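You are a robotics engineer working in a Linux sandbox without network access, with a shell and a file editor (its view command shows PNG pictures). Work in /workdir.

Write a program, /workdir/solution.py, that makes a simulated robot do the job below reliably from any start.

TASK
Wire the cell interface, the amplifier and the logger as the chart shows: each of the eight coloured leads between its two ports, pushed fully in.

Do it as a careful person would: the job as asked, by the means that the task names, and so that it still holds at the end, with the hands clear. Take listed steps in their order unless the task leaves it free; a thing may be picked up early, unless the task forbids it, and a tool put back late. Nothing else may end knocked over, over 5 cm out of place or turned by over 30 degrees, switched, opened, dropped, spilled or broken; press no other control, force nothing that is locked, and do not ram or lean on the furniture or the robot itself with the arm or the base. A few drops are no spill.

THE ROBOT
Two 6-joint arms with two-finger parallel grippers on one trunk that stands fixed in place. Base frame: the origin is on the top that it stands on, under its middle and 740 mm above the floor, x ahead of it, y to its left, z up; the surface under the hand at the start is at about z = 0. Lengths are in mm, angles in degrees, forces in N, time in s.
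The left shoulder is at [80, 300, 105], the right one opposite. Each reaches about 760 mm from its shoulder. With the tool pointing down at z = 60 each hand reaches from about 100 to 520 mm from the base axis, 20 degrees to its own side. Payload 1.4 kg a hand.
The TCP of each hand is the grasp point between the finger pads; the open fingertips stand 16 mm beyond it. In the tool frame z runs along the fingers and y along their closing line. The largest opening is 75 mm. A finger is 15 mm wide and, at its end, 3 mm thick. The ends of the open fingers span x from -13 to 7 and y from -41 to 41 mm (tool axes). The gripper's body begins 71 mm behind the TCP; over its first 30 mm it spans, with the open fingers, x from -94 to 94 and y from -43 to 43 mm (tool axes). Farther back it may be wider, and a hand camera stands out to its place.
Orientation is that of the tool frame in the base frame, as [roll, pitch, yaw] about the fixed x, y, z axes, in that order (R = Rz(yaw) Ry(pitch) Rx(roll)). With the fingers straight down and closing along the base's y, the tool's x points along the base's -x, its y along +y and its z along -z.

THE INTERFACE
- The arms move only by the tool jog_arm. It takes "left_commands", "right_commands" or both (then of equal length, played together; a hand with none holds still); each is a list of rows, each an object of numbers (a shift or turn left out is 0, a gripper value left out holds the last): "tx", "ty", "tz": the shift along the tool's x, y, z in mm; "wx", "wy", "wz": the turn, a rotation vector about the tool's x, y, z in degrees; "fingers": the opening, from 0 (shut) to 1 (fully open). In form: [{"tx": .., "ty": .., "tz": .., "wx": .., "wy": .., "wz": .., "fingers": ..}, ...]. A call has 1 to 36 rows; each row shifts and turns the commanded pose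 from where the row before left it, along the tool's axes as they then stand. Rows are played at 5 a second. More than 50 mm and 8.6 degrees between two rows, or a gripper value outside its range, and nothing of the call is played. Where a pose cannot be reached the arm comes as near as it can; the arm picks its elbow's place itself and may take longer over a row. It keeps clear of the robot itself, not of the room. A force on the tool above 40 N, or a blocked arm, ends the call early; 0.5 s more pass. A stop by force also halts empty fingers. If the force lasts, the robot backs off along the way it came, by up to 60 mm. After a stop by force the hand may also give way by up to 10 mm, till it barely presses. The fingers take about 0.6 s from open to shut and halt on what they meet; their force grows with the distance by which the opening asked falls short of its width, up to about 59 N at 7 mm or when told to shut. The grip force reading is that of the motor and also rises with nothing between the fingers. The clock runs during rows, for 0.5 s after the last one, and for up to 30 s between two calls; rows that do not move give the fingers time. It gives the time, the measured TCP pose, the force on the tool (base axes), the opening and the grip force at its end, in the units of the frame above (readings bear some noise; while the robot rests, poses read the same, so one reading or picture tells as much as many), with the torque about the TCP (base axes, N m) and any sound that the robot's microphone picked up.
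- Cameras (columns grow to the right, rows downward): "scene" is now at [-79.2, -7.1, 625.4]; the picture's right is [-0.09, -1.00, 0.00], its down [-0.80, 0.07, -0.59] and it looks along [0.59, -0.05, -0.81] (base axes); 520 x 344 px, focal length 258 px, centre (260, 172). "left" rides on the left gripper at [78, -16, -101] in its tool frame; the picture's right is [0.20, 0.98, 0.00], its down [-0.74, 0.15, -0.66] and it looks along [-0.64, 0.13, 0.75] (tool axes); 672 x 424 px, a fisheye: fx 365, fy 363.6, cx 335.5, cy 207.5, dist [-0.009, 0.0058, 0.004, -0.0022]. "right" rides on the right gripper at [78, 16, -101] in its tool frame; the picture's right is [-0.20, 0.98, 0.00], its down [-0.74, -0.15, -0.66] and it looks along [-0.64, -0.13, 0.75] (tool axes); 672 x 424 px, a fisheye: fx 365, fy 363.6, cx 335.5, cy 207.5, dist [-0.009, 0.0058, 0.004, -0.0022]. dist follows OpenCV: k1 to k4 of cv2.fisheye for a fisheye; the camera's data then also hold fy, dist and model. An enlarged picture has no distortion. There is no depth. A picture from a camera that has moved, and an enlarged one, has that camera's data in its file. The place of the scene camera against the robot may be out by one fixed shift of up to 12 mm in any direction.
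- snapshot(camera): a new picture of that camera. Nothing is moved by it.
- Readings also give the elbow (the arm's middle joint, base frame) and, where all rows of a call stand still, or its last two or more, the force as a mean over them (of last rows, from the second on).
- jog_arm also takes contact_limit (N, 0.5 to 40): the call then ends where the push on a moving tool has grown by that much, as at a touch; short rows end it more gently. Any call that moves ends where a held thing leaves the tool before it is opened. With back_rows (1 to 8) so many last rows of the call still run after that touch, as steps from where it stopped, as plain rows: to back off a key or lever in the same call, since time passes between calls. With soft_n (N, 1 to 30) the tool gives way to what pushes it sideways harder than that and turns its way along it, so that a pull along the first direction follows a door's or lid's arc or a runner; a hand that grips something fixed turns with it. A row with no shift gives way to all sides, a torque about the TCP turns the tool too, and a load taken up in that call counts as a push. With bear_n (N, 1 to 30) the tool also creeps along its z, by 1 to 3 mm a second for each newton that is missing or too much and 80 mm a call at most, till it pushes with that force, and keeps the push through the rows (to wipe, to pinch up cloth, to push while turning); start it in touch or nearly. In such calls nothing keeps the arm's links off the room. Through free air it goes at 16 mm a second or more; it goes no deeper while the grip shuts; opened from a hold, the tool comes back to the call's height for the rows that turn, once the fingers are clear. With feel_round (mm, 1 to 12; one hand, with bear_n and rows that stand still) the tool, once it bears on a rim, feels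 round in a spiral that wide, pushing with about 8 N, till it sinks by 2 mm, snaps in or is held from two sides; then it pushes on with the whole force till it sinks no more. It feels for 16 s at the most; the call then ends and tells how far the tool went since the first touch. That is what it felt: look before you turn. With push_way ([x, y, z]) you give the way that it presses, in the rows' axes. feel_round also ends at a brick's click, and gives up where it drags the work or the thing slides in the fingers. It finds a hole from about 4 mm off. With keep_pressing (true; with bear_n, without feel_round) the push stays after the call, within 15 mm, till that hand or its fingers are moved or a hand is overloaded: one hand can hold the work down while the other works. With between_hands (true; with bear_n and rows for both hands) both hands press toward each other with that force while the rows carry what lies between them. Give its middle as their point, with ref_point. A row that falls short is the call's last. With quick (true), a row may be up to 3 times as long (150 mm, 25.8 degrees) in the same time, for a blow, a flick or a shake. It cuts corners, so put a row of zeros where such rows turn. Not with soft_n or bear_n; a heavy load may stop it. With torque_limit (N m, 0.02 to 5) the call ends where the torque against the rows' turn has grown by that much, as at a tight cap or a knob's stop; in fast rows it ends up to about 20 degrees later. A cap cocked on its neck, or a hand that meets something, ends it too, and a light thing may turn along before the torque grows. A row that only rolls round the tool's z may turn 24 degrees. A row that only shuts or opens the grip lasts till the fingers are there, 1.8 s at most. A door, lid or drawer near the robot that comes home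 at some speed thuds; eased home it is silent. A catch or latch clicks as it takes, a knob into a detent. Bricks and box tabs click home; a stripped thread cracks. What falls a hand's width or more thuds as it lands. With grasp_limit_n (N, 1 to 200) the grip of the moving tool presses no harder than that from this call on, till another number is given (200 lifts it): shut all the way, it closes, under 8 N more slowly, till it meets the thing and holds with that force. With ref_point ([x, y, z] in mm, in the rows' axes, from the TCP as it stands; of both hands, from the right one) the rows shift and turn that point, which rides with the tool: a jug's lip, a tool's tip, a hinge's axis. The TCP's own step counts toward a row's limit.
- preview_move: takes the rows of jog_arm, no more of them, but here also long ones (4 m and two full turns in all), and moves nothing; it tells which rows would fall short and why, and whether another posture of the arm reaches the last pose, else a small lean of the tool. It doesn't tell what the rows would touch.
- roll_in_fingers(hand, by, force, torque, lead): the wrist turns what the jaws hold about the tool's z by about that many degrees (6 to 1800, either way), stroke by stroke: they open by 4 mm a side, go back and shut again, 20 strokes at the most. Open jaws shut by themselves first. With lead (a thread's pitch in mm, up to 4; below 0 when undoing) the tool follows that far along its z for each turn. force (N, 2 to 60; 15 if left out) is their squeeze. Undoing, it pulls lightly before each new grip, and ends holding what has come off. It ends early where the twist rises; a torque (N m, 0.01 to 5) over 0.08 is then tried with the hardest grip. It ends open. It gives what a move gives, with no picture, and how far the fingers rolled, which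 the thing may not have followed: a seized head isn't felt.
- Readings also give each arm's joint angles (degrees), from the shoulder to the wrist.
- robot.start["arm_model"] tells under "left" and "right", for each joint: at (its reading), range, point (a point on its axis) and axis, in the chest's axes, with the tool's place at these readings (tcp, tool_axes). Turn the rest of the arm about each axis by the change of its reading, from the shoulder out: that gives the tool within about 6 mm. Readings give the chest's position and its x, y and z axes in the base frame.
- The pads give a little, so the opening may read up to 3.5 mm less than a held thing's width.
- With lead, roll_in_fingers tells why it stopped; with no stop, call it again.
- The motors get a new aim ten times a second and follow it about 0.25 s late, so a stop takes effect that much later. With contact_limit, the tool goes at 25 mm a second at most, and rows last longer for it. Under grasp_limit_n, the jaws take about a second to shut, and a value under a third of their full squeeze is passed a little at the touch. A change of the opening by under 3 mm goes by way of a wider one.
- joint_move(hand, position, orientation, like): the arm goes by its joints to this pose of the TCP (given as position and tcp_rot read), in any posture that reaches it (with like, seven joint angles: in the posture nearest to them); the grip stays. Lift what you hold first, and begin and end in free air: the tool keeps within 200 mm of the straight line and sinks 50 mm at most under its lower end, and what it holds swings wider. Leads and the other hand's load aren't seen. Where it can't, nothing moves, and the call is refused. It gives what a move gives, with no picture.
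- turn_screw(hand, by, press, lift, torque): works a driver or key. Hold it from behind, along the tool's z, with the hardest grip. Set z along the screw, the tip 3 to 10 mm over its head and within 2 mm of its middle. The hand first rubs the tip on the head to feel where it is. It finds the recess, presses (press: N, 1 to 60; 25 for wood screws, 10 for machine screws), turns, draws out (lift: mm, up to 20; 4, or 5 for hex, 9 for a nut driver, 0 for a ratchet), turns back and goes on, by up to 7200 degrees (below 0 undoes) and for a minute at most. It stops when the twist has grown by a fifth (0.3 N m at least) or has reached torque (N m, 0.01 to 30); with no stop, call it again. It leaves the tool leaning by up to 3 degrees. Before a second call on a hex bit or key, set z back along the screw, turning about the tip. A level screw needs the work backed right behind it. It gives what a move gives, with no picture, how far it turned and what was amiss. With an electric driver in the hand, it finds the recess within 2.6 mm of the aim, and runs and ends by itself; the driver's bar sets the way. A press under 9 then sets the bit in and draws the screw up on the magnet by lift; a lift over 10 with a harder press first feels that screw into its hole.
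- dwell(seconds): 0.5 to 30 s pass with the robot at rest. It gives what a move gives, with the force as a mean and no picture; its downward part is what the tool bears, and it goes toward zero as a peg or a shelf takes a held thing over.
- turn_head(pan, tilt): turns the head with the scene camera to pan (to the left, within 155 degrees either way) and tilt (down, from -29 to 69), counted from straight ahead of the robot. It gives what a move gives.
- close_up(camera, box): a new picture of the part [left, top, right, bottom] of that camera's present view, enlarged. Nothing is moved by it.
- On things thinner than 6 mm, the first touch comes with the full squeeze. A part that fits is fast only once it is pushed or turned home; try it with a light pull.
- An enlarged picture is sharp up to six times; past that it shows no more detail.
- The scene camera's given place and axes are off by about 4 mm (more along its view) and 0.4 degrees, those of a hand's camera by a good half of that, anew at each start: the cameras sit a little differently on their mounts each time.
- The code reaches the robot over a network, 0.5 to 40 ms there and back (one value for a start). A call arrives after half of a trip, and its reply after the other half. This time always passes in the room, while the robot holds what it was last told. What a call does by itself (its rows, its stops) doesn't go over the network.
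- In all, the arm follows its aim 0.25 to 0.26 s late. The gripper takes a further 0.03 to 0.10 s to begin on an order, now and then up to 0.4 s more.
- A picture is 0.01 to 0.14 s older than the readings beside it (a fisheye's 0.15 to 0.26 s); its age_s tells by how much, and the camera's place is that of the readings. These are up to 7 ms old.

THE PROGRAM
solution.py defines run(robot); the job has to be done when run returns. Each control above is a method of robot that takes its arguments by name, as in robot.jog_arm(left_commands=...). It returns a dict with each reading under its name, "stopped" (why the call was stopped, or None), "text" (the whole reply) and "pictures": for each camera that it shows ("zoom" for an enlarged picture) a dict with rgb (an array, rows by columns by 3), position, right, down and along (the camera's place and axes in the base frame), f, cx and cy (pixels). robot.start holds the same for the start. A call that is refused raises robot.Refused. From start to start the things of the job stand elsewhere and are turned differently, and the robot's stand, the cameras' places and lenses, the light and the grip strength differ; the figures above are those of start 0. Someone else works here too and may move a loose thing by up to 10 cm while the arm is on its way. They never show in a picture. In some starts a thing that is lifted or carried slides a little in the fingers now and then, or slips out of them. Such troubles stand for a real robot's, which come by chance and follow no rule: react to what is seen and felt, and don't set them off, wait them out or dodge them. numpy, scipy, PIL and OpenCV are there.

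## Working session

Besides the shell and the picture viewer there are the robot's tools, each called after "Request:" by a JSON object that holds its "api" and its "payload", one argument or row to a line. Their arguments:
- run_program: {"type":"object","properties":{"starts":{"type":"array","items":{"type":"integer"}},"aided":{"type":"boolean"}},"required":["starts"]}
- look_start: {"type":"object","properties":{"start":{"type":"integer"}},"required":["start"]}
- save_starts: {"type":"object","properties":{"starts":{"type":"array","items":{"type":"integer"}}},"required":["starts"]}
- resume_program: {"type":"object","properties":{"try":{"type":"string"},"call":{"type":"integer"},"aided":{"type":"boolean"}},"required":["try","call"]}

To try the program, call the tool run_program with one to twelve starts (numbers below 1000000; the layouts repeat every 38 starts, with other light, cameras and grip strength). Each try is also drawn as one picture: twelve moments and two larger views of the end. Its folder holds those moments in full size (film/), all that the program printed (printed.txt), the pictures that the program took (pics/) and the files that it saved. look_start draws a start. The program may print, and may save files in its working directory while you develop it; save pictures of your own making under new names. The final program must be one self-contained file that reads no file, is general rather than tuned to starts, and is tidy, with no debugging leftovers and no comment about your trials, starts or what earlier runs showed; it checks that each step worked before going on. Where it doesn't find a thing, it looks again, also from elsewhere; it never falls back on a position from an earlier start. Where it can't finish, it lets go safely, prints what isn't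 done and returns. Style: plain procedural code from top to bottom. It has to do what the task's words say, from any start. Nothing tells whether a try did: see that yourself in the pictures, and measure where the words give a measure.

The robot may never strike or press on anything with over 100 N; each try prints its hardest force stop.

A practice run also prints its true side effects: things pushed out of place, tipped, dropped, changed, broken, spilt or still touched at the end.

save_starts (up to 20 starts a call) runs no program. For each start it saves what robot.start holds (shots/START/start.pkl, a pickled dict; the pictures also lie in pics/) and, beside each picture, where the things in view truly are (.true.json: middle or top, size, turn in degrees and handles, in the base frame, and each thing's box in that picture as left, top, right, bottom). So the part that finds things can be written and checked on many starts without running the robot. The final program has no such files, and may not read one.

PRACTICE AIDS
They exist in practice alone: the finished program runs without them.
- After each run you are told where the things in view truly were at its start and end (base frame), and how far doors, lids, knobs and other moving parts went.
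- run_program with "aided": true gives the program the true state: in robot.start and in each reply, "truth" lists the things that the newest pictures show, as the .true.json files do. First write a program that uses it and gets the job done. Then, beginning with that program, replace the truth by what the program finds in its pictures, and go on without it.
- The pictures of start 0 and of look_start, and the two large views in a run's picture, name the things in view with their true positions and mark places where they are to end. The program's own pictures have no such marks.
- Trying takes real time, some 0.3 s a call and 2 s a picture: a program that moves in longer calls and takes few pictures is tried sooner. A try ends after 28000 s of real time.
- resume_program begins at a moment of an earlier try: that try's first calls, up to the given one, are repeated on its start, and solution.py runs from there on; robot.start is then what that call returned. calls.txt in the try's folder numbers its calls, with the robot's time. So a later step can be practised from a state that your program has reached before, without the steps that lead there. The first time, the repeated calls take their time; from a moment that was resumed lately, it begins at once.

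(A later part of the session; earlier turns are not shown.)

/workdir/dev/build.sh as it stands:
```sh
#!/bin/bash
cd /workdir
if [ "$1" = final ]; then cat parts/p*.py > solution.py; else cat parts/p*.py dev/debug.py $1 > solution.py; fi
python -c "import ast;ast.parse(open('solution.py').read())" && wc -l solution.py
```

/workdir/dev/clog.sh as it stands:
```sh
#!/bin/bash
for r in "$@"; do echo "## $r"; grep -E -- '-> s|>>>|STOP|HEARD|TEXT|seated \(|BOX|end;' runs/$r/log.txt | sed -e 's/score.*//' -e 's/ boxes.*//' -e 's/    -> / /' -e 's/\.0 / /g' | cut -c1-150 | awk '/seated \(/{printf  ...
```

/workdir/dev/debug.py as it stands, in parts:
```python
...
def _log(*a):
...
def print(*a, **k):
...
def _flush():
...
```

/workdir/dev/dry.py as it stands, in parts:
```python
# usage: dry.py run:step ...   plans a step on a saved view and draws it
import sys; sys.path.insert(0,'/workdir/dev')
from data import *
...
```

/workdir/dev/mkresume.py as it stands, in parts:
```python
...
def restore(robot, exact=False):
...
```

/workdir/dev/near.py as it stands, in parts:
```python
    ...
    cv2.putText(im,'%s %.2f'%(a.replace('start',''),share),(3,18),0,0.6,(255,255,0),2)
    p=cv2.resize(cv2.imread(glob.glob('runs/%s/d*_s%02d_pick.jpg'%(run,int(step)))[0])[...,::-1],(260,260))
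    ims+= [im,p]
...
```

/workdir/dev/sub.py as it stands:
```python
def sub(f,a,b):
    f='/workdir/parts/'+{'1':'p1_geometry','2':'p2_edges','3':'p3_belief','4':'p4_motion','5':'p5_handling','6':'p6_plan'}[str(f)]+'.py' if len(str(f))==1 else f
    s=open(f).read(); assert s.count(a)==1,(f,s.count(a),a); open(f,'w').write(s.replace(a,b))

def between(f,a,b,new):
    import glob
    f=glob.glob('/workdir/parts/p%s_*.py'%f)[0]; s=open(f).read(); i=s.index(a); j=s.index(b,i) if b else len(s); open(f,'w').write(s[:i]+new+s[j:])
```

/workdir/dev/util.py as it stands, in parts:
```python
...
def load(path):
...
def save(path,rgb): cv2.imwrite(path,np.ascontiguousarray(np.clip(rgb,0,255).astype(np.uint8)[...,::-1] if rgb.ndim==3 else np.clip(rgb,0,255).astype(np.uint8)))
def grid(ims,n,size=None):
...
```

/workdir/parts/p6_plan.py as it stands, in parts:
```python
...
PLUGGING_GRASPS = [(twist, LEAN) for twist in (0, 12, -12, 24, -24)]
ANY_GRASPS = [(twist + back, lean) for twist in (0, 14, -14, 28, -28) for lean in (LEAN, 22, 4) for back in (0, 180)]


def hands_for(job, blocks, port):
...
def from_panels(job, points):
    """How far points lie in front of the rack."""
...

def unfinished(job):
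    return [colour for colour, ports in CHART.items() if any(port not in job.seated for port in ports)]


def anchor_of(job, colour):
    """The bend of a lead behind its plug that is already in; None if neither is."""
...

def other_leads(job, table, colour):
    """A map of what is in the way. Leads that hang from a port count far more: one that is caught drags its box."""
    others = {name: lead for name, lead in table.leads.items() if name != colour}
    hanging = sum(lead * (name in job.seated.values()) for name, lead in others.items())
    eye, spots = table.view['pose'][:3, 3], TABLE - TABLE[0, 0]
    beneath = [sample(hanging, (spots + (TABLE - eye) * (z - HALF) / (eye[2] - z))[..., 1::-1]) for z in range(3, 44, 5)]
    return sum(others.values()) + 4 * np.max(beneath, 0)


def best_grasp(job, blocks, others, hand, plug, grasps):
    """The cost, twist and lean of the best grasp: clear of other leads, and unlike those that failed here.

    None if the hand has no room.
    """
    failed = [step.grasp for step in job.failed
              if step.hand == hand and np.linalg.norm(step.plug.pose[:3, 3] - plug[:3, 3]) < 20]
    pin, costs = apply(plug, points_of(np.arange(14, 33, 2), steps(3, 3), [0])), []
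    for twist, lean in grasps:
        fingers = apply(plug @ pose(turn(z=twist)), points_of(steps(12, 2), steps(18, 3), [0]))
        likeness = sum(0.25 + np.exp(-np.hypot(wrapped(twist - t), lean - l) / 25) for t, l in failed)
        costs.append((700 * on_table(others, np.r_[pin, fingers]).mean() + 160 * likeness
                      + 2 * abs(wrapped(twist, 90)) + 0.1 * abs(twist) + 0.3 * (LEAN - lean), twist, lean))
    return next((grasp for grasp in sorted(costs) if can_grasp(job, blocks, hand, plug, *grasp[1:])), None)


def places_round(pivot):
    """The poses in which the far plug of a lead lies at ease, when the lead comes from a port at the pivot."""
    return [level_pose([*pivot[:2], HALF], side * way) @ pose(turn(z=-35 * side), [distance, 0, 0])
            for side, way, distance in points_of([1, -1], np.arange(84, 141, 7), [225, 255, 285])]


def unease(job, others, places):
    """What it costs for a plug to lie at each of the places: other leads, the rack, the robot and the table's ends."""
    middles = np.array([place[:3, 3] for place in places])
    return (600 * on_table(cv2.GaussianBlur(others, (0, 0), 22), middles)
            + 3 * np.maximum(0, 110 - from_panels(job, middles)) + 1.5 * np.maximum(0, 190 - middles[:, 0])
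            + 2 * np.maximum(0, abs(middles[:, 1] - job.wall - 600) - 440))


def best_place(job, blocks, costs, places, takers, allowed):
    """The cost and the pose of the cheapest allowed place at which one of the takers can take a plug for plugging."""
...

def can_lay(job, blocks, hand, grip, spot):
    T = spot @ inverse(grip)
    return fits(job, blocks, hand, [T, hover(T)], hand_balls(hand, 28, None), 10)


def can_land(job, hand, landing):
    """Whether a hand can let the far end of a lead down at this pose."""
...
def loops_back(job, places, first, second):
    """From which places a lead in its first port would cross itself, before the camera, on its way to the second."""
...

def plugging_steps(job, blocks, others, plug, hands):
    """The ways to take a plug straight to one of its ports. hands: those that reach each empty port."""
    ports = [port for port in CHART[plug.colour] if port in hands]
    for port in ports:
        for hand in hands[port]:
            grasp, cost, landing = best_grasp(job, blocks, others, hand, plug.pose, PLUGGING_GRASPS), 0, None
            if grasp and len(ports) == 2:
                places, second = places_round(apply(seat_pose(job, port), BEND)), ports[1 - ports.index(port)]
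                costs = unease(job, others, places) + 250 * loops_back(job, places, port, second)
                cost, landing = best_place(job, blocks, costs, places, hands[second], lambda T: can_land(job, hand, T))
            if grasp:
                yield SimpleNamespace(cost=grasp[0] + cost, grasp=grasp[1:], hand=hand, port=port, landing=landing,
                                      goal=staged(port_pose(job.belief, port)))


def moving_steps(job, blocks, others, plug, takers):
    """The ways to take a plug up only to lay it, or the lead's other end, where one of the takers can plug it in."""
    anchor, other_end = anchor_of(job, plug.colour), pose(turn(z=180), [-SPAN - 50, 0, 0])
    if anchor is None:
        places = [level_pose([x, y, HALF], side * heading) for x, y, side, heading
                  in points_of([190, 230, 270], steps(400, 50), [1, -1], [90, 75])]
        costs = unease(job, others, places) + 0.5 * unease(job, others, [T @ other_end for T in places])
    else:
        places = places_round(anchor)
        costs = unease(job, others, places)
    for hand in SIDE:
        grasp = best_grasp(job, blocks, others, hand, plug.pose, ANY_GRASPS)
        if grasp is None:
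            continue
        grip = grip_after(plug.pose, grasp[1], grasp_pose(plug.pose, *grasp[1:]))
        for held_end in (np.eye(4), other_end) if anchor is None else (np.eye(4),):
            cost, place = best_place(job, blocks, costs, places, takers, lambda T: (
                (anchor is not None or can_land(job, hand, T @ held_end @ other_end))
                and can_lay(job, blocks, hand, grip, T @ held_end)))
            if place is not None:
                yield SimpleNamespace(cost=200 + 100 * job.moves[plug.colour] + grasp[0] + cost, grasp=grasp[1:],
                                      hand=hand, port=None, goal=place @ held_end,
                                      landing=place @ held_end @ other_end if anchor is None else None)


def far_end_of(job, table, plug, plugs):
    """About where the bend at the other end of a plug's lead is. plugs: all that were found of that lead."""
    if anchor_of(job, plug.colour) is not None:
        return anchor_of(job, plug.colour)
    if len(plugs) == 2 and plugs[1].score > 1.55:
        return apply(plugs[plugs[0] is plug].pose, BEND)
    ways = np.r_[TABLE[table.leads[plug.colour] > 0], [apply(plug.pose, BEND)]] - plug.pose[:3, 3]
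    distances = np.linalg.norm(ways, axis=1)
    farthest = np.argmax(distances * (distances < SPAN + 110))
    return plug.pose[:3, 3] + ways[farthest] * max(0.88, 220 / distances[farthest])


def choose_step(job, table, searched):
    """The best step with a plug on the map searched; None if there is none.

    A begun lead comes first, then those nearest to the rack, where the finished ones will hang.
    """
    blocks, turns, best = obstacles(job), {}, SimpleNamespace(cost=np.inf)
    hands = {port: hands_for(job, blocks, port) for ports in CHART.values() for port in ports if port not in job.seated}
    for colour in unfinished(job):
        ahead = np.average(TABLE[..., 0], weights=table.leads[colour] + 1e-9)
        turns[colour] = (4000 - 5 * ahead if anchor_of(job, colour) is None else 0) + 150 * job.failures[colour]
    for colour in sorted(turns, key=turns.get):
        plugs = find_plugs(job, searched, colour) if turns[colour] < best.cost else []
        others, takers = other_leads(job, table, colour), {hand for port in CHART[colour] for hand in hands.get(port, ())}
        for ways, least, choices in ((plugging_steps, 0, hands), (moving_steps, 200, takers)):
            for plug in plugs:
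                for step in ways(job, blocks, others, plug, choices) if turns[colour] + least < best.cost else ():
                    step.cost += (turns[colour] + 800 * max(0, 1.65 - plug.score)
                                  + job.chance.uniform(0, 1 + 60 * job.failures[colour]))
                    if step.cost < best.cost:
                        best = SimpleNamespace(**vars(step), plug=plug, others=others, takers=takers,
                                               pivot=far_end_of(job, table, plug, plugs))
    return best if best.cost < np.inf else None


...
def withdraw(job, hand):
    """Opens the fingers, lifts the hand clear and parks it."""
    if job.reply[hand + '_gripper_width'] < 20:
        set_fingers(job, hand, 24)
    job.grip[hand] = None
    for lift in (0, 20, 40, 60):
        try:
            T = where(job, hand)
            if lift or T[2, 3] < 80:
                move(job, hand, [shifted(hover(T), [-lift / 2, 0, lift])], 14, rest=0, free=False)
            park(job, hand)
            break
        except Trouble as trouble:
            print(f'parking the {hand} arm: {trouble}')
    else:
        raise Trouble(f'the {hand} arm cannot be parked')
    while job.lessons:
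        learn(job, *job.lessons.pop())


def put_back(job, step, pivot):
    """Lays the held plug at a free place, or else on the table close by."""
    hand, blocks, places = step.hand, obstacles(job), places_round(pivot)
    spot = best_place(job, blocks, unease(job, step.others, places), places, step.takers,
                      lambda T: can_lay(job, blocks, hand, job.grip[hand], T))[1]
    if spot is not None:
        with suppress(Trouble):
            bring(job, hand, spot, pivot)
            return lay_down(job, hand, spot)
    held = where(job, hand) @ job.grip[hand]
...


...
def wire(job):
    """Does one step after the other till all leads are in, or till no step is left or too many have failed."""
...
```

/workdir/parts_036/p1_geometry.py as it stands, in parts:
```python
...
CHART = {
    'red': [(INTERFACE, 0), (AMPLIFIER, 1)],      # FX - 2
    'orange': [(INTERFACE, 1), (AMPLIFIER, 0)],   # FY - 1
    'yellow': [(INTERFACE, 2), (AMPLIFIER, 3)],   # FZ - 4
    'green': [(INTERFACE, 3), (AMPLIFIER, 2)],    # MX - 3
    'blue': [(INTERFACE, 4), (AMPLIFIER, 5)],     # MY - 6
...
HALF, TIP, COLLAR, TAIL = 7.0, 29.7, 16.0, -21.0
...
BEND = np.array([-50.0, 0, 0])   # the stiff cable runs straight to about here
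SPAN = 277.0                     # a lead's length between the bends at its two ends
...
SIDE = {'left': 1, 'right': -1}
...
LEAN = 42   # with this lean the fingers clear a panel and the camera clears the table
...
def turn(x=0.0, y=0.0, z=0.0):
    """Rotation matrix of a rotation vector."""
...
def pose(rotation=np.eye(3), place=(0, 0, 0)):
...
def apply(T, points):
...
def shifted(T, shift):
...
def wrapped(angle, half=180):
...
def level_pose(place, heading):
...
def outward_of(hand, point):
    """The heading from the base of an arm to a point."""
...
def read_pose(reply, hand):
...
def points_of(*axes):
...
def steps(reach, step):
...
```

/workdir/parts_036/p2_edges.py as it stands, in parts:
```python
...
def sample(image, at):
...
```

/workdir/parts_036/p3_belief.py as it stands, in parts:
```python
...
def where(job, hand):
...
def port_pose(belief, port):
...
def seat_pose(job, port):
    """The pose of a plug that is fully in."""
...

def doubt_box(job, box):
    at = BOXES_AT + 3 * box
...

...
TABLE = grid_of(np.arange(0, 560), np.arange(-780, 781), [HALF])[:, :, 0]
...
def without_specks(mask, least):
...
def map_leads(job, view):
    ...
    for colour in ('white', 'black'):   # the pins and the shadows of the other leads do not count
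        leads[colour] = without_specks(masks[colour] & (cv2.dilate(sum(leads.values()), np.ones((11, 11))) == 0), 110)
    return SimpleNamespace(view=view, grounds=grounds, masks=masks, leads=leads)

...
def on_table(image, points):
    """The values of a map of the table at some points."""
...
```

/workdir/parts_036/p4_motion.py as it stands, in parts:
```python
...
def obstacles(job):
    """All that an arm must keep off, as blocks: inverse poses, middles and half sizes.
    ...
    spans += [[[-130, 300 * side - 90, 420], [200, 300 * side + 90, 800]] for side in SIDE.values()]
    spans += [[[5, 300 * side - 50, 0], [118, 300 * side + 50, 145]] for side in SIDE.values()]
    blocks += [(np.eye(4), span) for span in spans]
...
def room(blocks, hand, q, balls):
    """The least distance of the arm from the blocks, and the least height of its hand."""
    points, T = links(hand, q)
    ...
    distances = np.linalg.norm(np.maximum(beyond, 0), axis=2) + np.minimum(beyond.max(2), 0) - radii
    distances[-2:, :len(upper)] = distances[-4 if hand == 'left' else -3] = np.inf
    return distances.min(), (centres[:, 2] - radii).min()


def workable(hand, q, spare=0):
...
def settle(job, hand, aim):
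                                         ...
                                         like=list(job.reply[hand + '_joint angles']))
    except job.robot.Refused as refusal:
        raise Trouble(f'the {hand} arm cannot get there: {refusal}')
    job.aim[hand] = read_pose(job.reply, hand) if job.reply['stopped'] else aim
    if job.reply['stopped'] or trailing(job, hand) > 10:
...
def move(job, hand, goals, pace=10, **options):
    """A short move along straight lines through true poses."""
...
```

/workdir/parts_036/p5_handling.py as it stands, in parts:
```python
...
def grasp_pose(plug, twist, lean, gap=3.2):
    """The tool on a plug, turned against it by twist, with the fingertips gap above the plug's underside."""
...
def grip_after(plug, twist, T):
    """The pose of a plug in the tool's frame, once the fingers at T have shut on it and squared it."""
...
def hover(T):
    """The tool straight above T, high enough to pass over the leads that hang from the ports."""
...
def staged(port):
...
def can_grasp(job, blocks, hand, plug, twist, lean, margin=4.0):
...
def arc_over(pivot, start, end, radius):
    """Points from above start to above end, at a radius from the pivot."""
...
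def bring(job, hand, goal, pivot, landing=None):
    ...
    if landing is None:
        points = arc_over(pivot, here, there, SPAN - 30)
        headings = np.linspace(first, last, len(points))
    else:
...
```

View /workdir/tmp/a.jpg

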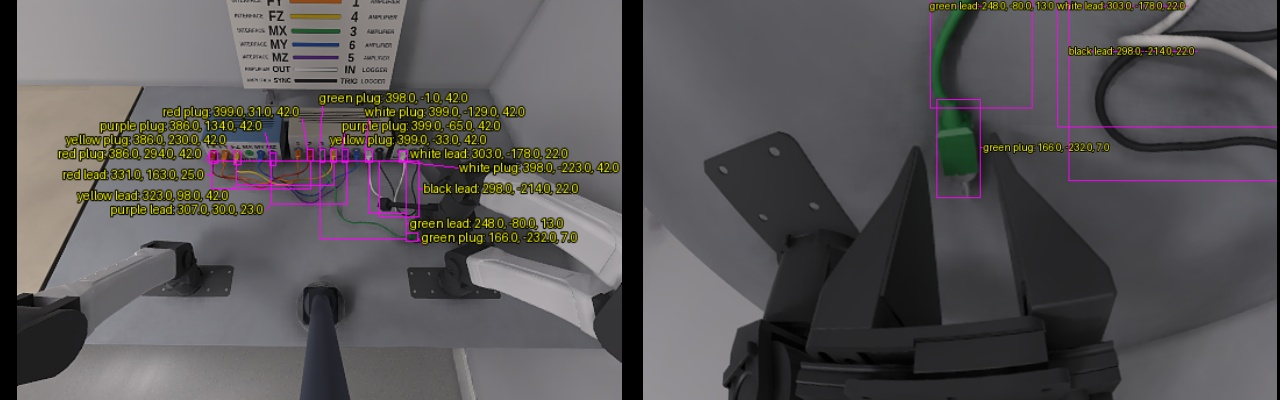

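```bash
cd /workdir && sed -i "s#p=cv2.resize(cv2.imread(glob.glob('runs/%s/d\*_s%02d_pick.jpg'%(run,int(step)))\[0\])\[...,::-1\],(260,260))#f=glob.glob('runs/%s/d*_s%02d_pick.jpg'%(run,int(step))); p=cv2.resize(cv2.imread(f[0])[::-1,::-1,::-1],(260,260)) if f else im*0#" dev/near.py && python dev/near.py 036_start18:19 036_start14:10 022_start6:19 022_start19:20 036_start16:19 036_start39:13 036_start39:18 022_start0:7 022_start3:10 022_start13:8 036_start16:3 022_start8:3
```

```text
(no output)
```

View /workdir/tmp/a.jpg

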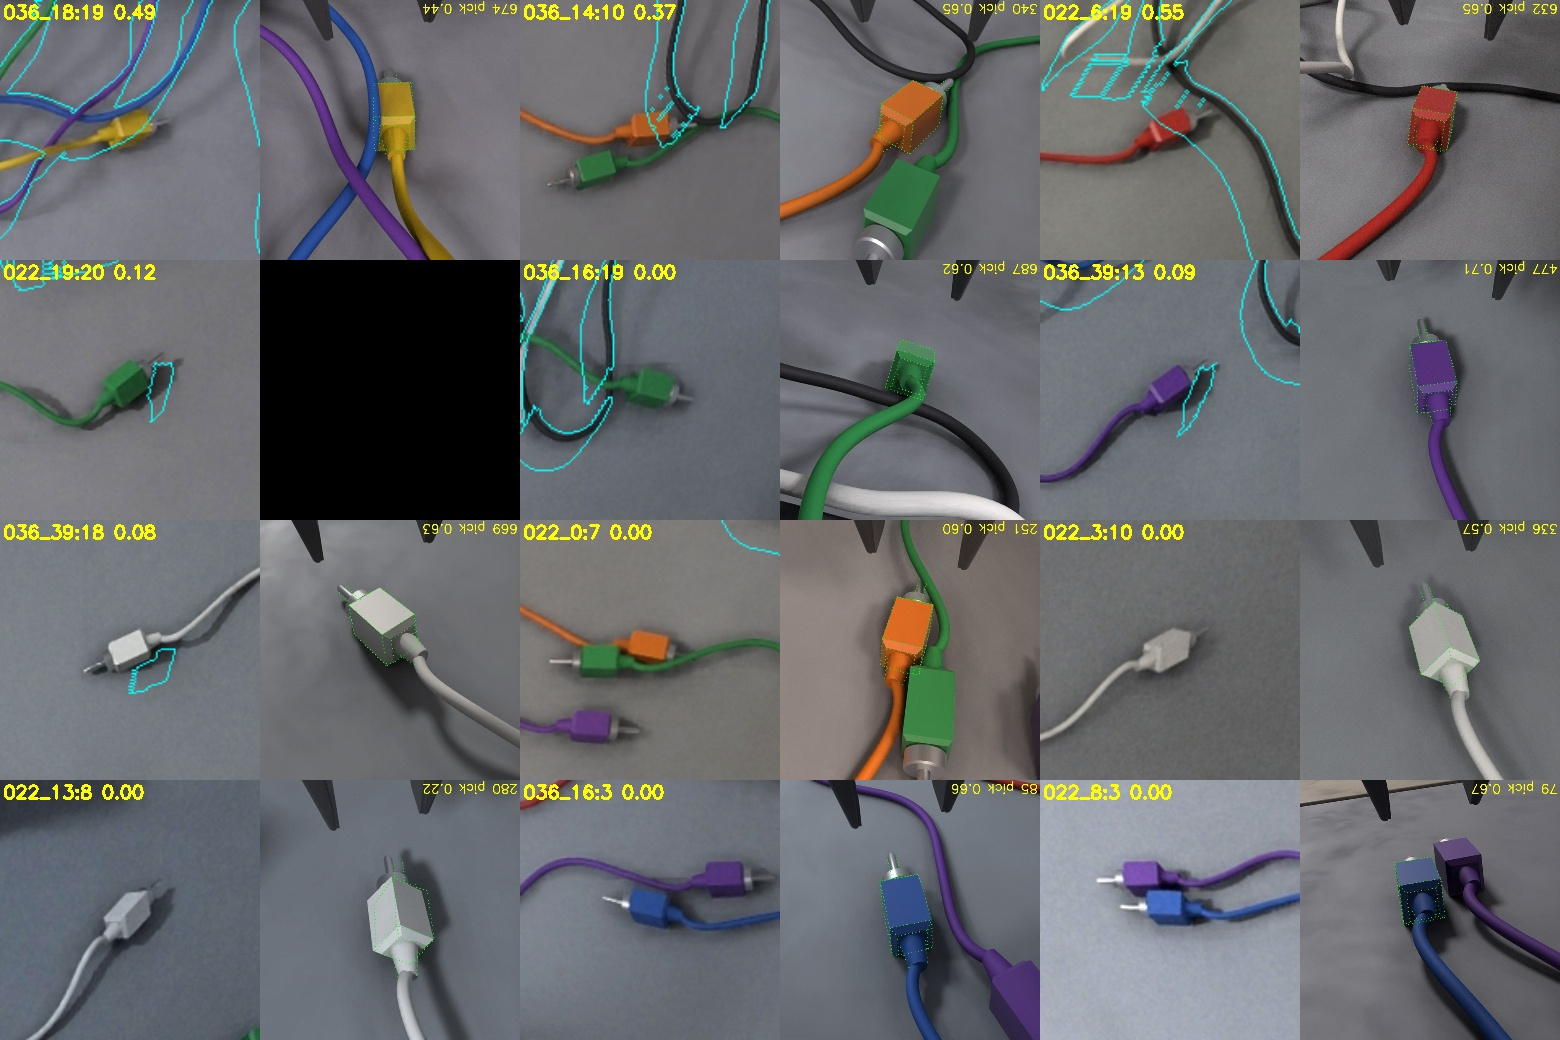

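```bash
cd /workdir && cat > tmp/e3.py <<'EOF'
import sys; sys.path.insert(0,'/workdir/dev')
from sub import *
sub(3,'''        leads[colour] = without_specks(masks[colour] & (cv2.dilate(sum(leads.values()), np.ones((11, 11))) == 0), 110)
''','''        apart = cv2.dilate(sum(leads.values()), np.ones((11, 11))) == 0
        leads[colour] = without_specks(masks[colour] & apart, 110 if colour in unfinished(job) else 220)
''')
sub(6,'''def unfinished(job):
    return [colour for colour, ports in CHART.items() if any(port not in job.seated for port in ports)]


''','')
sub(3,'''def doubt_box(job''','''def unfinished(job):
    return [colour for colour, ports in CHART.items() if any(port not in job.seated for port in ports)]


def doubt_box(job''')
between(6,"def other_leads(","def can_lay(",'''def other_leads(job, table, colour):
    """A map of what is in the way. Leads that hang from a port count far more: one that is caught drags its box."""
    others = {name: lead for name, lead in table.leads.items() if name != colour}
    hanging = sum(lead * (name in job.seated.values()) for name, lead in others.items())
    eye, spots = table.view['pose'][:3, 3], TABLE - TABLE[0, 0]
    beneath = [sample(hanging, (spots + (TABLE - eye) * (z - HALF) / (eye[2] - z))[..., 1::-1])
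               for z in range(3, 44, 5)]
    return sum(others.values()) + HANGING * np.max(beneath, 0)


def under_fingers(others, plug, twist):
    """The values of a map along the pin of a plug, and where the fingers come down on it."""
    pin = apply(plug, points_of(np.arange(14, 33, 2), steps(3, 3), [0]))
    return on_table(others, np.r_[pin, apply(plug @ pose(turn(z=twist)), points_of(steps(12, 2), steps(18, 3), [0]))])


def best_grasp(job, blocks, others, hand, plug, grasps):
    """The cost, twist and lean of the best grasp: clear of other leads, and unlike those that failed here.

    None if the hand has no room.
    """
    failed = [step.grasp for step in job.failed
              if step.hand == hand and np.linalg.norm(step.plug.pose[:3, 3] - plug[:3, 3]) < 20]
    costs = []
    for twist, lean in grasps:
        likeness = sum(0.25 + np.exp(-np.hypot(wrapped(twist - t), lean - l) / 25) for t, l in failed)
        costs.append((700 * under_fingers(others, plug, twist).mean() + 160 * likeness
                      + 2 * abs(wrapped(twist, 90)) + 0.1 * abs(twist) + 0.3 * (LEAN - lean), twist, lean))
    return next((grasp for grasp in sorted(costs) if can_grasp(job, blocks, hand, plug, *grasp[1:])), None)


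def unease(job, others, places, ahead=(0,)):
    """What it costs for a plug to lie at each of the places: other leads, the rack, the robot and the table's ends.

    ahead: how much farther on it may come to lie.
    """
    middles, near = np.array([place[:3, 3] for place in places]), cv2.GaussianBlur(others, (0, 0), 22)
    return (600 * np.mean([on_table(near, [apply(place, [x, 0, 0]) for place in places]) for x in ahead], axis=0)
            + 3 * np.maximum(0, 110 - from_panels(job, middles)) + 1.5 * np.maximum(0, 190 - middles[:, 0])
            + 2 * np.maximum(0, abs(middles[:, 1] - job.wall - 600) - 440))


def places_round(job, others, pivot, dropped=False):
    """The poses in which the far plug of a lead may lie when the lead comes from a port at the pivot, and their costs.

    dropped: it is let down by its lead, not laid down by the hand.
    """
    sides, ways, distances = points_of([1, -1], np.arange(84, 141 if dropped else 156, 7),
                                       np.arange(225 if dropped else 165, 286, 30)).T
    places = [level_pose([*pivot[:2], HALF] + distance * turn(z=side * way)[:, 0], side * min(way - 35, 100))
              for side, way, distance in zip(sides, ways, distances)]
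    return places, unease(job, others, places, (-20, 0, 25, 50) if dropped else (0, 15)) + np.maximum(0, 225 - distances)


def steps_to_go(job, blocks, plug, takers):
    """About how many steps it takes till one of the takers can take a plug at this pose for plugging."""
    for count, (hands, grasps) in enumerate(((takers, PLUGGING_GRASPS), (takers, ANY_GRASPS), (SIDE, ANY_GRASPS))):
        if any(can_grasp(job, blocks, hand, plug, *grasp) for grasp in grasps for hand in hands):
            return count
    return 12


def best_place(job, blocks, places, costs, takers, step_cost, allowed):
    """The cost and the pose of the best allowed place, with step_cost for each further step that is to be expected."""
    costs, best = costs + job.chance.uniform(0, 5, len(places)), (np.inf, None)
    for index in costs.argsort():
        cost = costs[index] if costs[index] < best[0] and allowed(places[index]) else np.inf
        for off, ahead in ((0, 55), (-25, 0), (25, 0), (0, 25), (0, -20)):
            if cost < best[0]:
                likely = places[index] @ pose(turn(z=off), [ahead, 0.8 * off, 0])
                cost += step_cost / 5 * steps_to_go(job, blocks, likely, takers)
        if cost < best[0]:
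            best = cost, places[index]
    return best


''')
sub(6,'''ANY_GRASPS = [(twist + back, lean) for twist in (0, 14, -14, 28, -28) for lean in (LEAN, 22, 4) for back in (0, 180)]
''','''ANY_GRASPS = [(twist + back, lean) for twist in (0, 14, -14, 28, -28) for lean in (LEAN, 22, 4) for back in (0, 180)]
HANGING = 8   # what a lead that hangs from a port counts, where a loose one counts 1
''')
between(6,"def plugging_steps(","def far_end_of(",'''def plugging_steps(job, blocks, others, plug, hands):
    """The ways to take a plug straight to one of its ports. hands: those that reach each empty port."""
    ports = [port for port in CHART[plug.colour] if port in hands]
    for port in ports:
        for hand in hands[port]:
            grasp, cost, landing = best_grasp(job, blocks, others, hand, plug.pose, PLUGGING_GRASPS), 0, None
            if grasp and len(ports) == 2:
                second = ports[1 - ports.index(port)]
                places, costs = places_round(job, others, apply(seat_pose(job, port), BEND), dropped=True)
                cost, landing = best_place(job, blocks, places, costs + 250 * loops_back(job, places, port, second),
                                           hands[second], 300, lambda T: can_land(job, hand, T))
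            if grasp:
                yield SimpleNamespace(cost=grasp[0] + cost, grasp=grasp[1:], hand=hand, port=port, landing=landing,
                                      goal=staged(port_pose(job.belief, port)))


def moving_steps(job, blocks, others, plug, takers, snared):
    """The ways to take a plug up only to lay it, or the lead's other end, where one of the takers can plug it in.

    A snared plug, which lies among hanging leads, is only shifted a little: one of them may get between the fingers.
    """
    anchor, other_end = anchor_of(job, plug.colour), pose(turn(z=180), [-SPAN - 50, 0, 0])
    if snared:
        places = [shifted(plug.pose, 40 * turn(z=way)[:, 0]) for way in range(0, 360, 30)]
        costs = unease(job, others, places, (0, 15))
    elif anchor is None:
        places = [level_pose([x, y, HALF], side * heading) for x, y, side, heading
                  in points_of([190, 230, 270], steps(400, 50), [1, -1], [90, 75])]
        costs = unease(job, others, places) + 0.5 * unease(job, others, [T @ other_end for T in places])
    else:
        places, costs = places_round(job, others, anchor)
    flown, moves = anchor is None and not snared, job.moves[plug.colour]

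    def allowed(hand, grip, goal):
        return ((anchor is None or np.linalg.norm(apply(goal, BEND) - anchor) < SPAN - 15)
                and (not flown or can_land(job, hand, goal @ other_end)) and can_lay(job, blocks, hand, grip, goal))

    for hand in SIDE:
        grasp = best_grasp(job, blocks, others, hand, plug.pose, ANY_GRASPS)
        for held_end in () if grasp is None else (np.eye(4), other_end) if flown else (np.eye(4),):
            grip = grip_after(plug.pose, grasp[1], grasp_pose(plug.pose, *grasp[1:]))
            cost, place = best_place(job, blocks, places, costs, takers, 100 if snared else 500 * (1 + moves),
                                     lambda T: allowed(hand, grip, T @ held_end))
            if place is not None:
                yield SimpleNamespace(cost=200 + 100 * moves + grasp[0] + cost, grasp=grasp[1:], hand=hand, port=None,
                                      goal=place @ held_end, landing=place @ held_end @ other_end if flown else None)


''')
between(6,"        others, takers = other_leads(job, table, colour), {","    return best if",'''        others = other_leads(job, table, colour)
        takers = sorted({hand for port in CHART[colour] for hand in hands.get(port, ())})
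        for least, plug in [(least, plug) for least in (0, 200) for plug in plugs]:
            snared = (under_fingers(others, plug.pose, 0) > HANGING / 2).mean() > 0.25 and job.moves[colour] < 4
            ways = (moving_steps(job, blocks, others, plug, takers, snared) if least
                    else () if snared else plugging_steps(job, blocks, others, plug, hands))
            for step in ways if turns[colour] + least < best.cost else ():
                step.cost += (turns[colour] + 800 * max(0, 1.65 - plug.score)
                              + job.chance.uniform(0, 1 + 60 * job.failures[colour]))
                if step.cost < best.cost:
                    best = SimpleNamespace(**vars(step), plug=plug, others=others, takers=takers,
                                           pivot=far_end_of(job, table, plug, plugs))
''')
sub(6,'''    hand, blocks, places = step.hand, obstacles(job), places_round(pivot)
    spot = best_place(job, blocks, unease(job, step.others, places), places, step.takers,
''','''    hand, blocks = step.hand, obstacles(job)
    spot = best_place(job, blocks, *places_round(job, step.others, pivot), step.takers, 300,
''')
sub(5,'''        points = arc_over(pivot, here, there, SPAN - 30)
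''','''        points = arc_over(pivot, here, there, SPAN - 30) if np.linalg.norm(there - here) > 60 else []
''')
# the robot's own guard
sub(4,'''    distances[-2:, :len(upper)] = distances[-4 if hand == 'left' else -3] = np.inf
    return distances.min(), (centres[:, 2] - radii).min()
''','''    distances[-2:, :len(upper)] = distances[-4 if hand == 'left' else -3] = np.inf
    own = np.linalg.norm(centres[-len(balls):, None] - np.r_[points[:1], upper], axis=2) - balls[:, 3:] - 55
    return min(distances.min(), own.min()), (centres[:, 2] - radii).min()
''')
sub(4,'"""The least distance of the arm from the blocks, and the least height of its hand."""','"""The least distance of the arm from the blocks or of its hand from the upper arm, and the hand\'s least height."""')
sub(4,"[[[5, 300 * side - 50, 0], [118, 300 * side + 50, 145]]","[[[5, 300 * side - 54, 0], [122, 300 * side + 54, 149]]")
sub(4,'''    except job.robot.Refused as refusal:
        raise''','''    except job.robot.Refused as refusal:
        job.aim[hand] = read_pose(job.reply, hand)
        raise''')
sub(6,'''    for lift in (0, 20, 40, 60):
        try:
            T = where(job, hand)
            if lift or T[2, 3] < 80:
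                move(job, hand, [shifted(hover(T), [-lift / 2, 0, lift])], 14, rest=0, free=False)
''','''    for lift, outward in ((0, 0), (20, -10), (0, 50), (40, -20), (40, 50), (60, -30)):
        try:
            T = where(job, hand)
            shift = turn(z=outward_of(hand, T[:3, 3])) @ [outward, 0, lift]
            if outward or T[2, 3] < 80:
                move(job, hand, [shifted(hover(T), shift)], 14, rest=0, free=False)
''')
EOF
python tmp/e3.py && dev/build.sh && python dev/dry.py 036_start18:17 036_start18:18 036_start18:19 036_start16:18 036_start16:19 036_start14:9 036_start14:10 022_start6:18 | grep -v rows
```

```text
1796 solution.py
036_start18:17 yellow [139. 203.] 84 right (0, 42) cost 3411 (1, 3) (array([ 189., -435.]), -84) cpu 1.4 2.9
036_start18:18 yellow [228. 329.] 78 left (0, 42) cost 266 None False cpu 1.2 2.7
036_start18:19 yellow [ 284. -212.] -75 left (14, 42) cost 3360 None False cpu 1.3 2.4
036_start16:18 green [ 183. -404.] -84 right (0, 42) cost 3448 (1, 2) (array([209., 188.]), 91) cpu 1.3 2.3
036_start16:19 green [ 258. -266.] -102 left (0, 42) cost 1 (0, 3) False cpu 1.2 0.7
036_start14:9 green [ 180. -186.] 105 right (0, 42) cost 2895 (0, 3) (array([ 205., -116.]), -84) cpu 1.2 5.5
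036_start14:10 orange [ 205. -220.] -84 left (28, 42) cost 2593 None False cpu 1.2 2.7
022_start6:18 black [ 150. -456.] -102 right (0, 42) cost 157 (2, 1) False cpu 1.2 2.0
```

View /workdir/tmp/a.jpg

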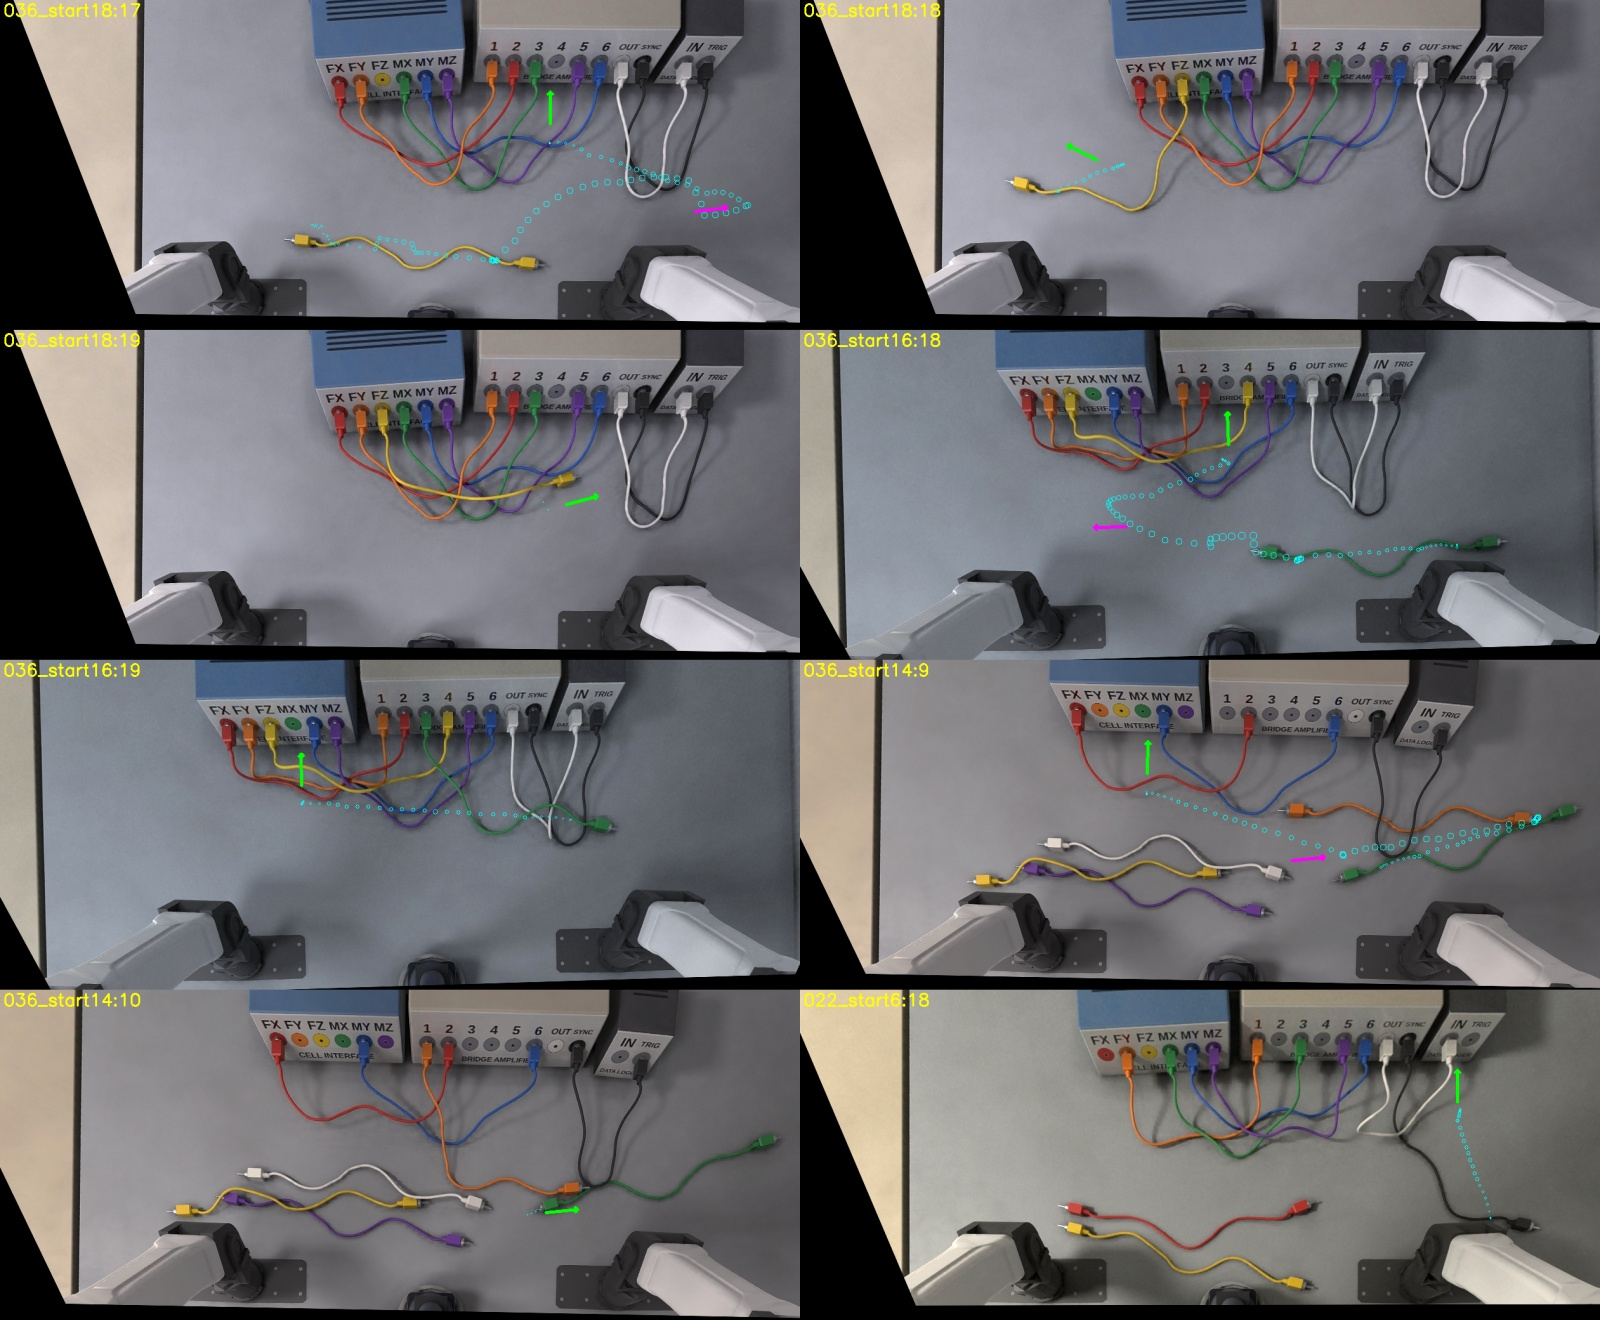

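```bash
cd /workdir && cat > tmp/e4.py <<'EOF'
import sys; sys.path.insert(0,'/workdir/dev')
from sub import *
sub(6,'''    if snared:
        places = [shifted(plug.pose, 40 * turn(z=way)[:, 0]) for way in range(0, 360, 30)]
''','''    if snared:
        places, others = [shifted(plug.pose, 40 * turn(z=way)[:, 0]) for way in range(0, 360, 30)], others / 4
''')
sub(6,"100 if snared else 500","50 if snared else 500")
EOF
python tmp/e4.py; cat > tmp/exp_cont.py <<'EOF'

def run(robot):
    job, info = restore(robot, True); job.failed = []; job.moves = getattr(job, 'moves', Counter()); job.engaged = False
    globals()['check_ports'] = lambda job: None
    try: wire(job)
    except Trouble as e: print('stopped', e)
    print('unfinished', unfinished(job)); _flush(); _log('end;')
EOF
cat > dev/vc.py <<'EOF'
import pickle,glob,sys
for a in sys.argv[1:]:
    r,s=a.split(':'); print(a,pickle.load(open('/workdir/runs/%s/view%02d.pkl'%(r,int(s)),'rb'))['call'])
EOF
python dev/vc.py 036_start18:19 036_start18:18 036_start16:18 036_start16:19 036_start14:10; python dev/mkresume.py runs/036_start18 663 tmp/exp_cont.py; sed -n 660,666p runs/036_start18/calls.txt
```

```text
036_start18:19 663
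036_start18:18 637
036_start16:18 637
036_start16:19 676
036_start14:10 329
1815 solution.py
660 969.6 s jog_arm
661 971.1 s jog_arm
662 977.1 s jog_arm
663 978.2 s turn_head
664 978.2 s snapshot
665 978.3 s close_up
666 978.4 s close_up
```

Request:
{"api": "resume_program", "payload": {
  "try": "036_start18",
  "call": 663
}}

```text
start 18: the program ran to its end; ended at 1051 s after 77 calls; force stops 0; side effects: sc amp tipped; sc amp was pushed out of place; picture: runs/038_start18/film.png
truly, at the start (base frame, mm): yellow lead middle [137.0, 27.0, 3.0]; yellow plug middle [153.0, 209.0, 7.0], turned -81.0 degrees; yellow plug middle [120.0, -154.0, 7.0], turned -117.0 degrees; purple lead middle [251.0, 93.0, 3.0]; purple plug middle [253.0, 276.0, 7.0], turned -77.0 degrees; purple plug middle [248.0, -89.0, 7.0], turned -112.0 degrees; white lead middle [192.0, 4.0, 3.0]; white plug middle [191.0, 187.0, 7.0], turned -69.0 degrees; white plug middle [191.0, -178.0, 7.0], turned -105.0 degrees; red lead middle [374.0, 84.0, 3.0]; red plug middle [426.0, 259.0, 7.0], turned -62.0 degrees; red plug middle [368.0, -102.0, 7.0], turned -141.0 degrees; green lead middle [233.0, -405.0, 3.0]; green plug middle [231.0, -222.0, 7.0], turned -68.0 degrees; green plug middle [232.0, -587.0, 7.0], turned -105.0 degrees; black lead middle [336.0, -474.0, 3.0]
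truly, at the end (base frame, mm): yellow lead middle [237.0, 163.0, 31.0]; yellow plug middle [237.0, 188.0, 9.0], turned -29.0 degrees; yellow plug middle [342.0, 149.0, 42.0], turned 25.0 degrees; purple lead middle [279.0, 15.0, 133.0]; purple plug middle [343.0, -113.0, 121.0], turned 111.0 degrees; purple plug middle [311.0, 58.0, 42.0], turned -101.0 degrees; white lead middle [288.0, -245.0, 97.0]; white plug middle [284.0, -141.0, 121.0], turned 116.0 degrees; white plug middle [398.0, -370.0, 42.0], turned 3.0 degrees; red lead middle [353.0, 85.0, 96.0]; red plug middle [429.0, -71.0, 120.0], turned 25.0 degrees; red plug middle [363.0, 208.0, 42.0], turned 84.0 degrees; green lead middle [312.0, 35.0, 113.0]; green plug middle [332.0, 118.0, 42.0], turned 63.0 degrees; green plug middle [400.0, -85.0, 121.0], turned -63.0 degrees; black lead middle [285.0, -267.0, 88.0]
yellow lead: the right arm is held back
stopped a box is no longer found
unfinished ['yellow']
```

```bash
cd /workdir && dev/clog.sh 038_start18 | cut -c1-150; python dev/mtops.py 2 038_start18:2 038_start18:3; python dev/mkresume.py runs/036_start16 637 tmp/exp_cont.py
```

```text
## 038_start18

[673 t978] s1 yellow [ 284. -210.] -75 right grasp 0 22 cost 1129 MOVE to [ 249.4 -230.5] -75  cpu 2.4
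[684 t1004] >>> yellow lead: the right arm is held back
[685 t1004] HEARD pop
[702 t1027] BOX MOVED 0 [  2.4  65.7  -0.   -0.   -0.  -23.2]
[712 t1027] BOX MOVED 2 [-2.7  4.4  0.   0.  -0.  -1.1]
[726 t1027] BOX MOVED 0 [ 1.5 -3.3 -0.  -0.  -0.  -0. ]
[726 t1027] BOX MOVED 2 [ 3.8 -5.9  0.  -0.  -0.  -0.4]
[740 t1027] BOX MOVED 0 [-4.1  6.9 -0.  -0.  -0.  -0.1]
[740 t1027] BOX MOVED 2 [-2.3  8.3  0.  -0.  -0.   0. ]
[740 t1027] >>> stopped a box is no longer found
[740 t1027] >>> unfinished ['yellow']
[740 t1027] end;
1815 solution.py
```

Request:
{"api": "resume_program", "payload": {
  "try": "036_start16",
  "call": 637
}}

```text
start 16: the program ran to its end; ended at 1051 s after 88 calls; force stops 0; side effects: none; picture: runs/039_start16/film.png
truly, at the start (base frame, mm): yellow lead middle [156.0, 191.0, 3.0]; yellow plug middle [213.0, 364.0, 7.0], turned -94.0 degrees; yellow plug middle [97.0, 18.0, 7.0], turned -130.0 degrees; purple lead middle [262.0, 275.0, 3.0]; purple plug middle [257.0, 457.0, 7.0], turned -74.0 degrees; purple plug middle [265.0, 93.0, 7.0], turned -110.0 degrees; white lead middle [378.0, 235.0, 3.0]; white plug middle [377.0, 417.0, 7.0], turned -69.0 degrees; white plug middle [377.0, 52.0, 7.0], turned -105.0 degrees; red lead middle [343.0, 229.0, 3.0]; red plug middle [347.0, 411.0, 7.0], turned -74.0 degrees; red plug middle [337.0, 46.0, 7.0], turned -111.0 degrees; green lead middle [165.0, -182.0, 3.0]; green plug middle [150.0, 0.0, 7.0], turned -65.0 degrees; black lead middle [255.0, -239.0, 3.0]; black plug middle [252.0, -57.0, 7.0], turned -68.0 degrees
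truly, at the end (base frame, mm): yellow lead middle [323.0, 91.0, 29.0]; yellow plug middle [399.0, -33.0, 42.0], turned 86.0 degrees; yellow plug middle [386.0, 230.0, 42.0], turned -120.0 degrees; purple lead middle [307.0, 29.0, 23.0]; purple plug middle [399.0, -65.0, 42.0], turned 80.0 degrees; purple plug middle [386.0, 134.0, 42.0], turned -116.0 degrees; white lead middle [302.0, -178.0, 24.0]; white plug middle [399.0, -129.0, 42.0], turned 90.0 degrees; white plug middle [398.0, -223.0, 42.0], turned 90.0 degrees; red lead middle [331.0, 163.0, 25.0]; red plug middle [399.0, 31.0, 42.0], turned -87.0 degrees; red plug middle [386.0, 294.0, 42.0], turned 97.0 degrees; green lead middle [306.0, 93.0, 30.0]; green plug middle [398.0, -1.0, 42.0], turned 15.0 degrees; green plug middle [386.0, 198.0, 42.0], turned 74.0 degrees; black lead middle [298.0, -215.0, 22.0]
unfinished []
```

```bash
cd /workdir && dev/clog.sh 039_start16 | cut -c1-150
```

```text
## 039_start16

[647 t943] s1 green [168. -60.] 81 right grasp 0 42 cost 3448 port (1, 2) land 209 188 91 cpu 1.6 =>12.84
[687 t1005] s2 green [222. 243.] 81 left grasp -24 42 cost 51 port (0, 3)  cpu 0.4 =>13.54
[725 t1050] >>> unfinished []
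[725 t1050] end;
```

View /workdir/tmp/a.jpg

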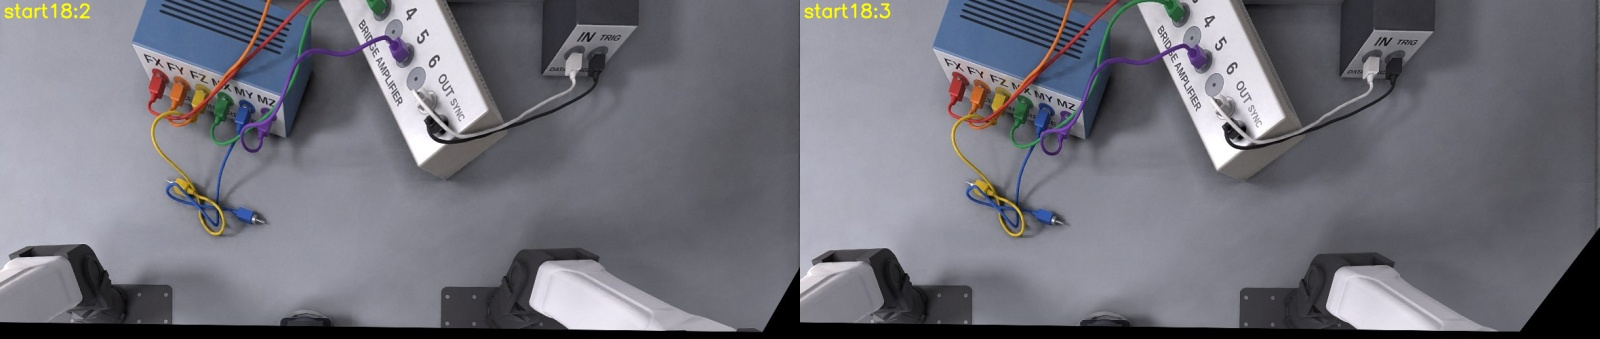

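```bash
cd /workdir; cut -c1-200 runs/038_start18/log.txt | head -14; sed -n 1,30p runs/038_start18/calls.txt | tail -22; ls runs/038_start18/film; python - <<'EOF'
import sys; sys.path.insert(0,'/workdir/dev')
from util import *
fs=sorted(glob.glob('/workdir/runs/038_start18/film/*.png'))[2:8]
save('/workdir/tmp/a.jpg',grid([cv2.imread(f)[...,::-1] for f in fs],3))
EOF
```

```text
[673 t978] == step 1 seated 15 plugs yel(284,-210,-75|2.10)
[673 t978]    -> s1 yellow [ 284. -210.] -75 right grasp 0 22 cost 1129 MOVE to [ 249.4 -230.5] -75  cpu 2.4
[675 t990]   lying off [-2.3 -1.3  2.2  0.4  3.3  3.7] score 0.44
[681 t1000]   shut 13.0 off [-0.4 -0.2 -0.2] z 9.2
[682 t1002]   bring pivot [300.2  68.2  41. ]
[684 t1004] >>> yellow lead: the right arm is held back
[684 t1004]   bring pivot [300.2  68.2  41. ]
[685 t1004] HEARD pop
[702 t1027] BOX MOVED 0 [  2.4  65.7  -0.   -0.   -0.  -23.2]
[712 t1027] BOX MOVED 2 [-2.7  4.4  0.   0.  -0.  -1.1]
[726 t1027] BOX MOVED 0 [ 1.5 -3.3 -0.  -0.  -0.  -0. ]
[726 t1027] BOX MOVED 2 [ 3.8 -5.9  0.  -0.  -0.  -0.4]
[740 t1027] BOX MOVED 0 [-4.1  6.9 -0.  -0.  -0.  -0.1]
[740 t1027] BOX MOVED 2 [-2.3  8.3  0.  -0.  -0.   0. ]
9 13.7 s close_up
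10 13.8 s close_up
11 13.8 s close_up
12 13.9 s close_up
13 13.9 s close_up
14 14.0 s close_up
15 14.0 s close_up
16 14.1 s close_up
17 23.2 s jog_arm
18 23.2 s close_up
19 25.2 s jog_arm
20 25.2 s close_up
21 27.8 s jog_arm
22 27.8 s close_up
23 34.6 s jog_arm
24 39.2 s jog_arm
25 39.3 s close_up
26 41.4 s jog_arm
27 41.5 s close_up
28 43.5 s jog_arm
29 43.6 s close_up
30 48.9 s jog_arm
00_0s.png
01_49s.png
02_99s.png
03_148s.png
04_223s.png
05_320s.png
06_406s.png
07_571s.png
08_793s.png
09_978s.png
10_1037s.png
11_1051s.png
```

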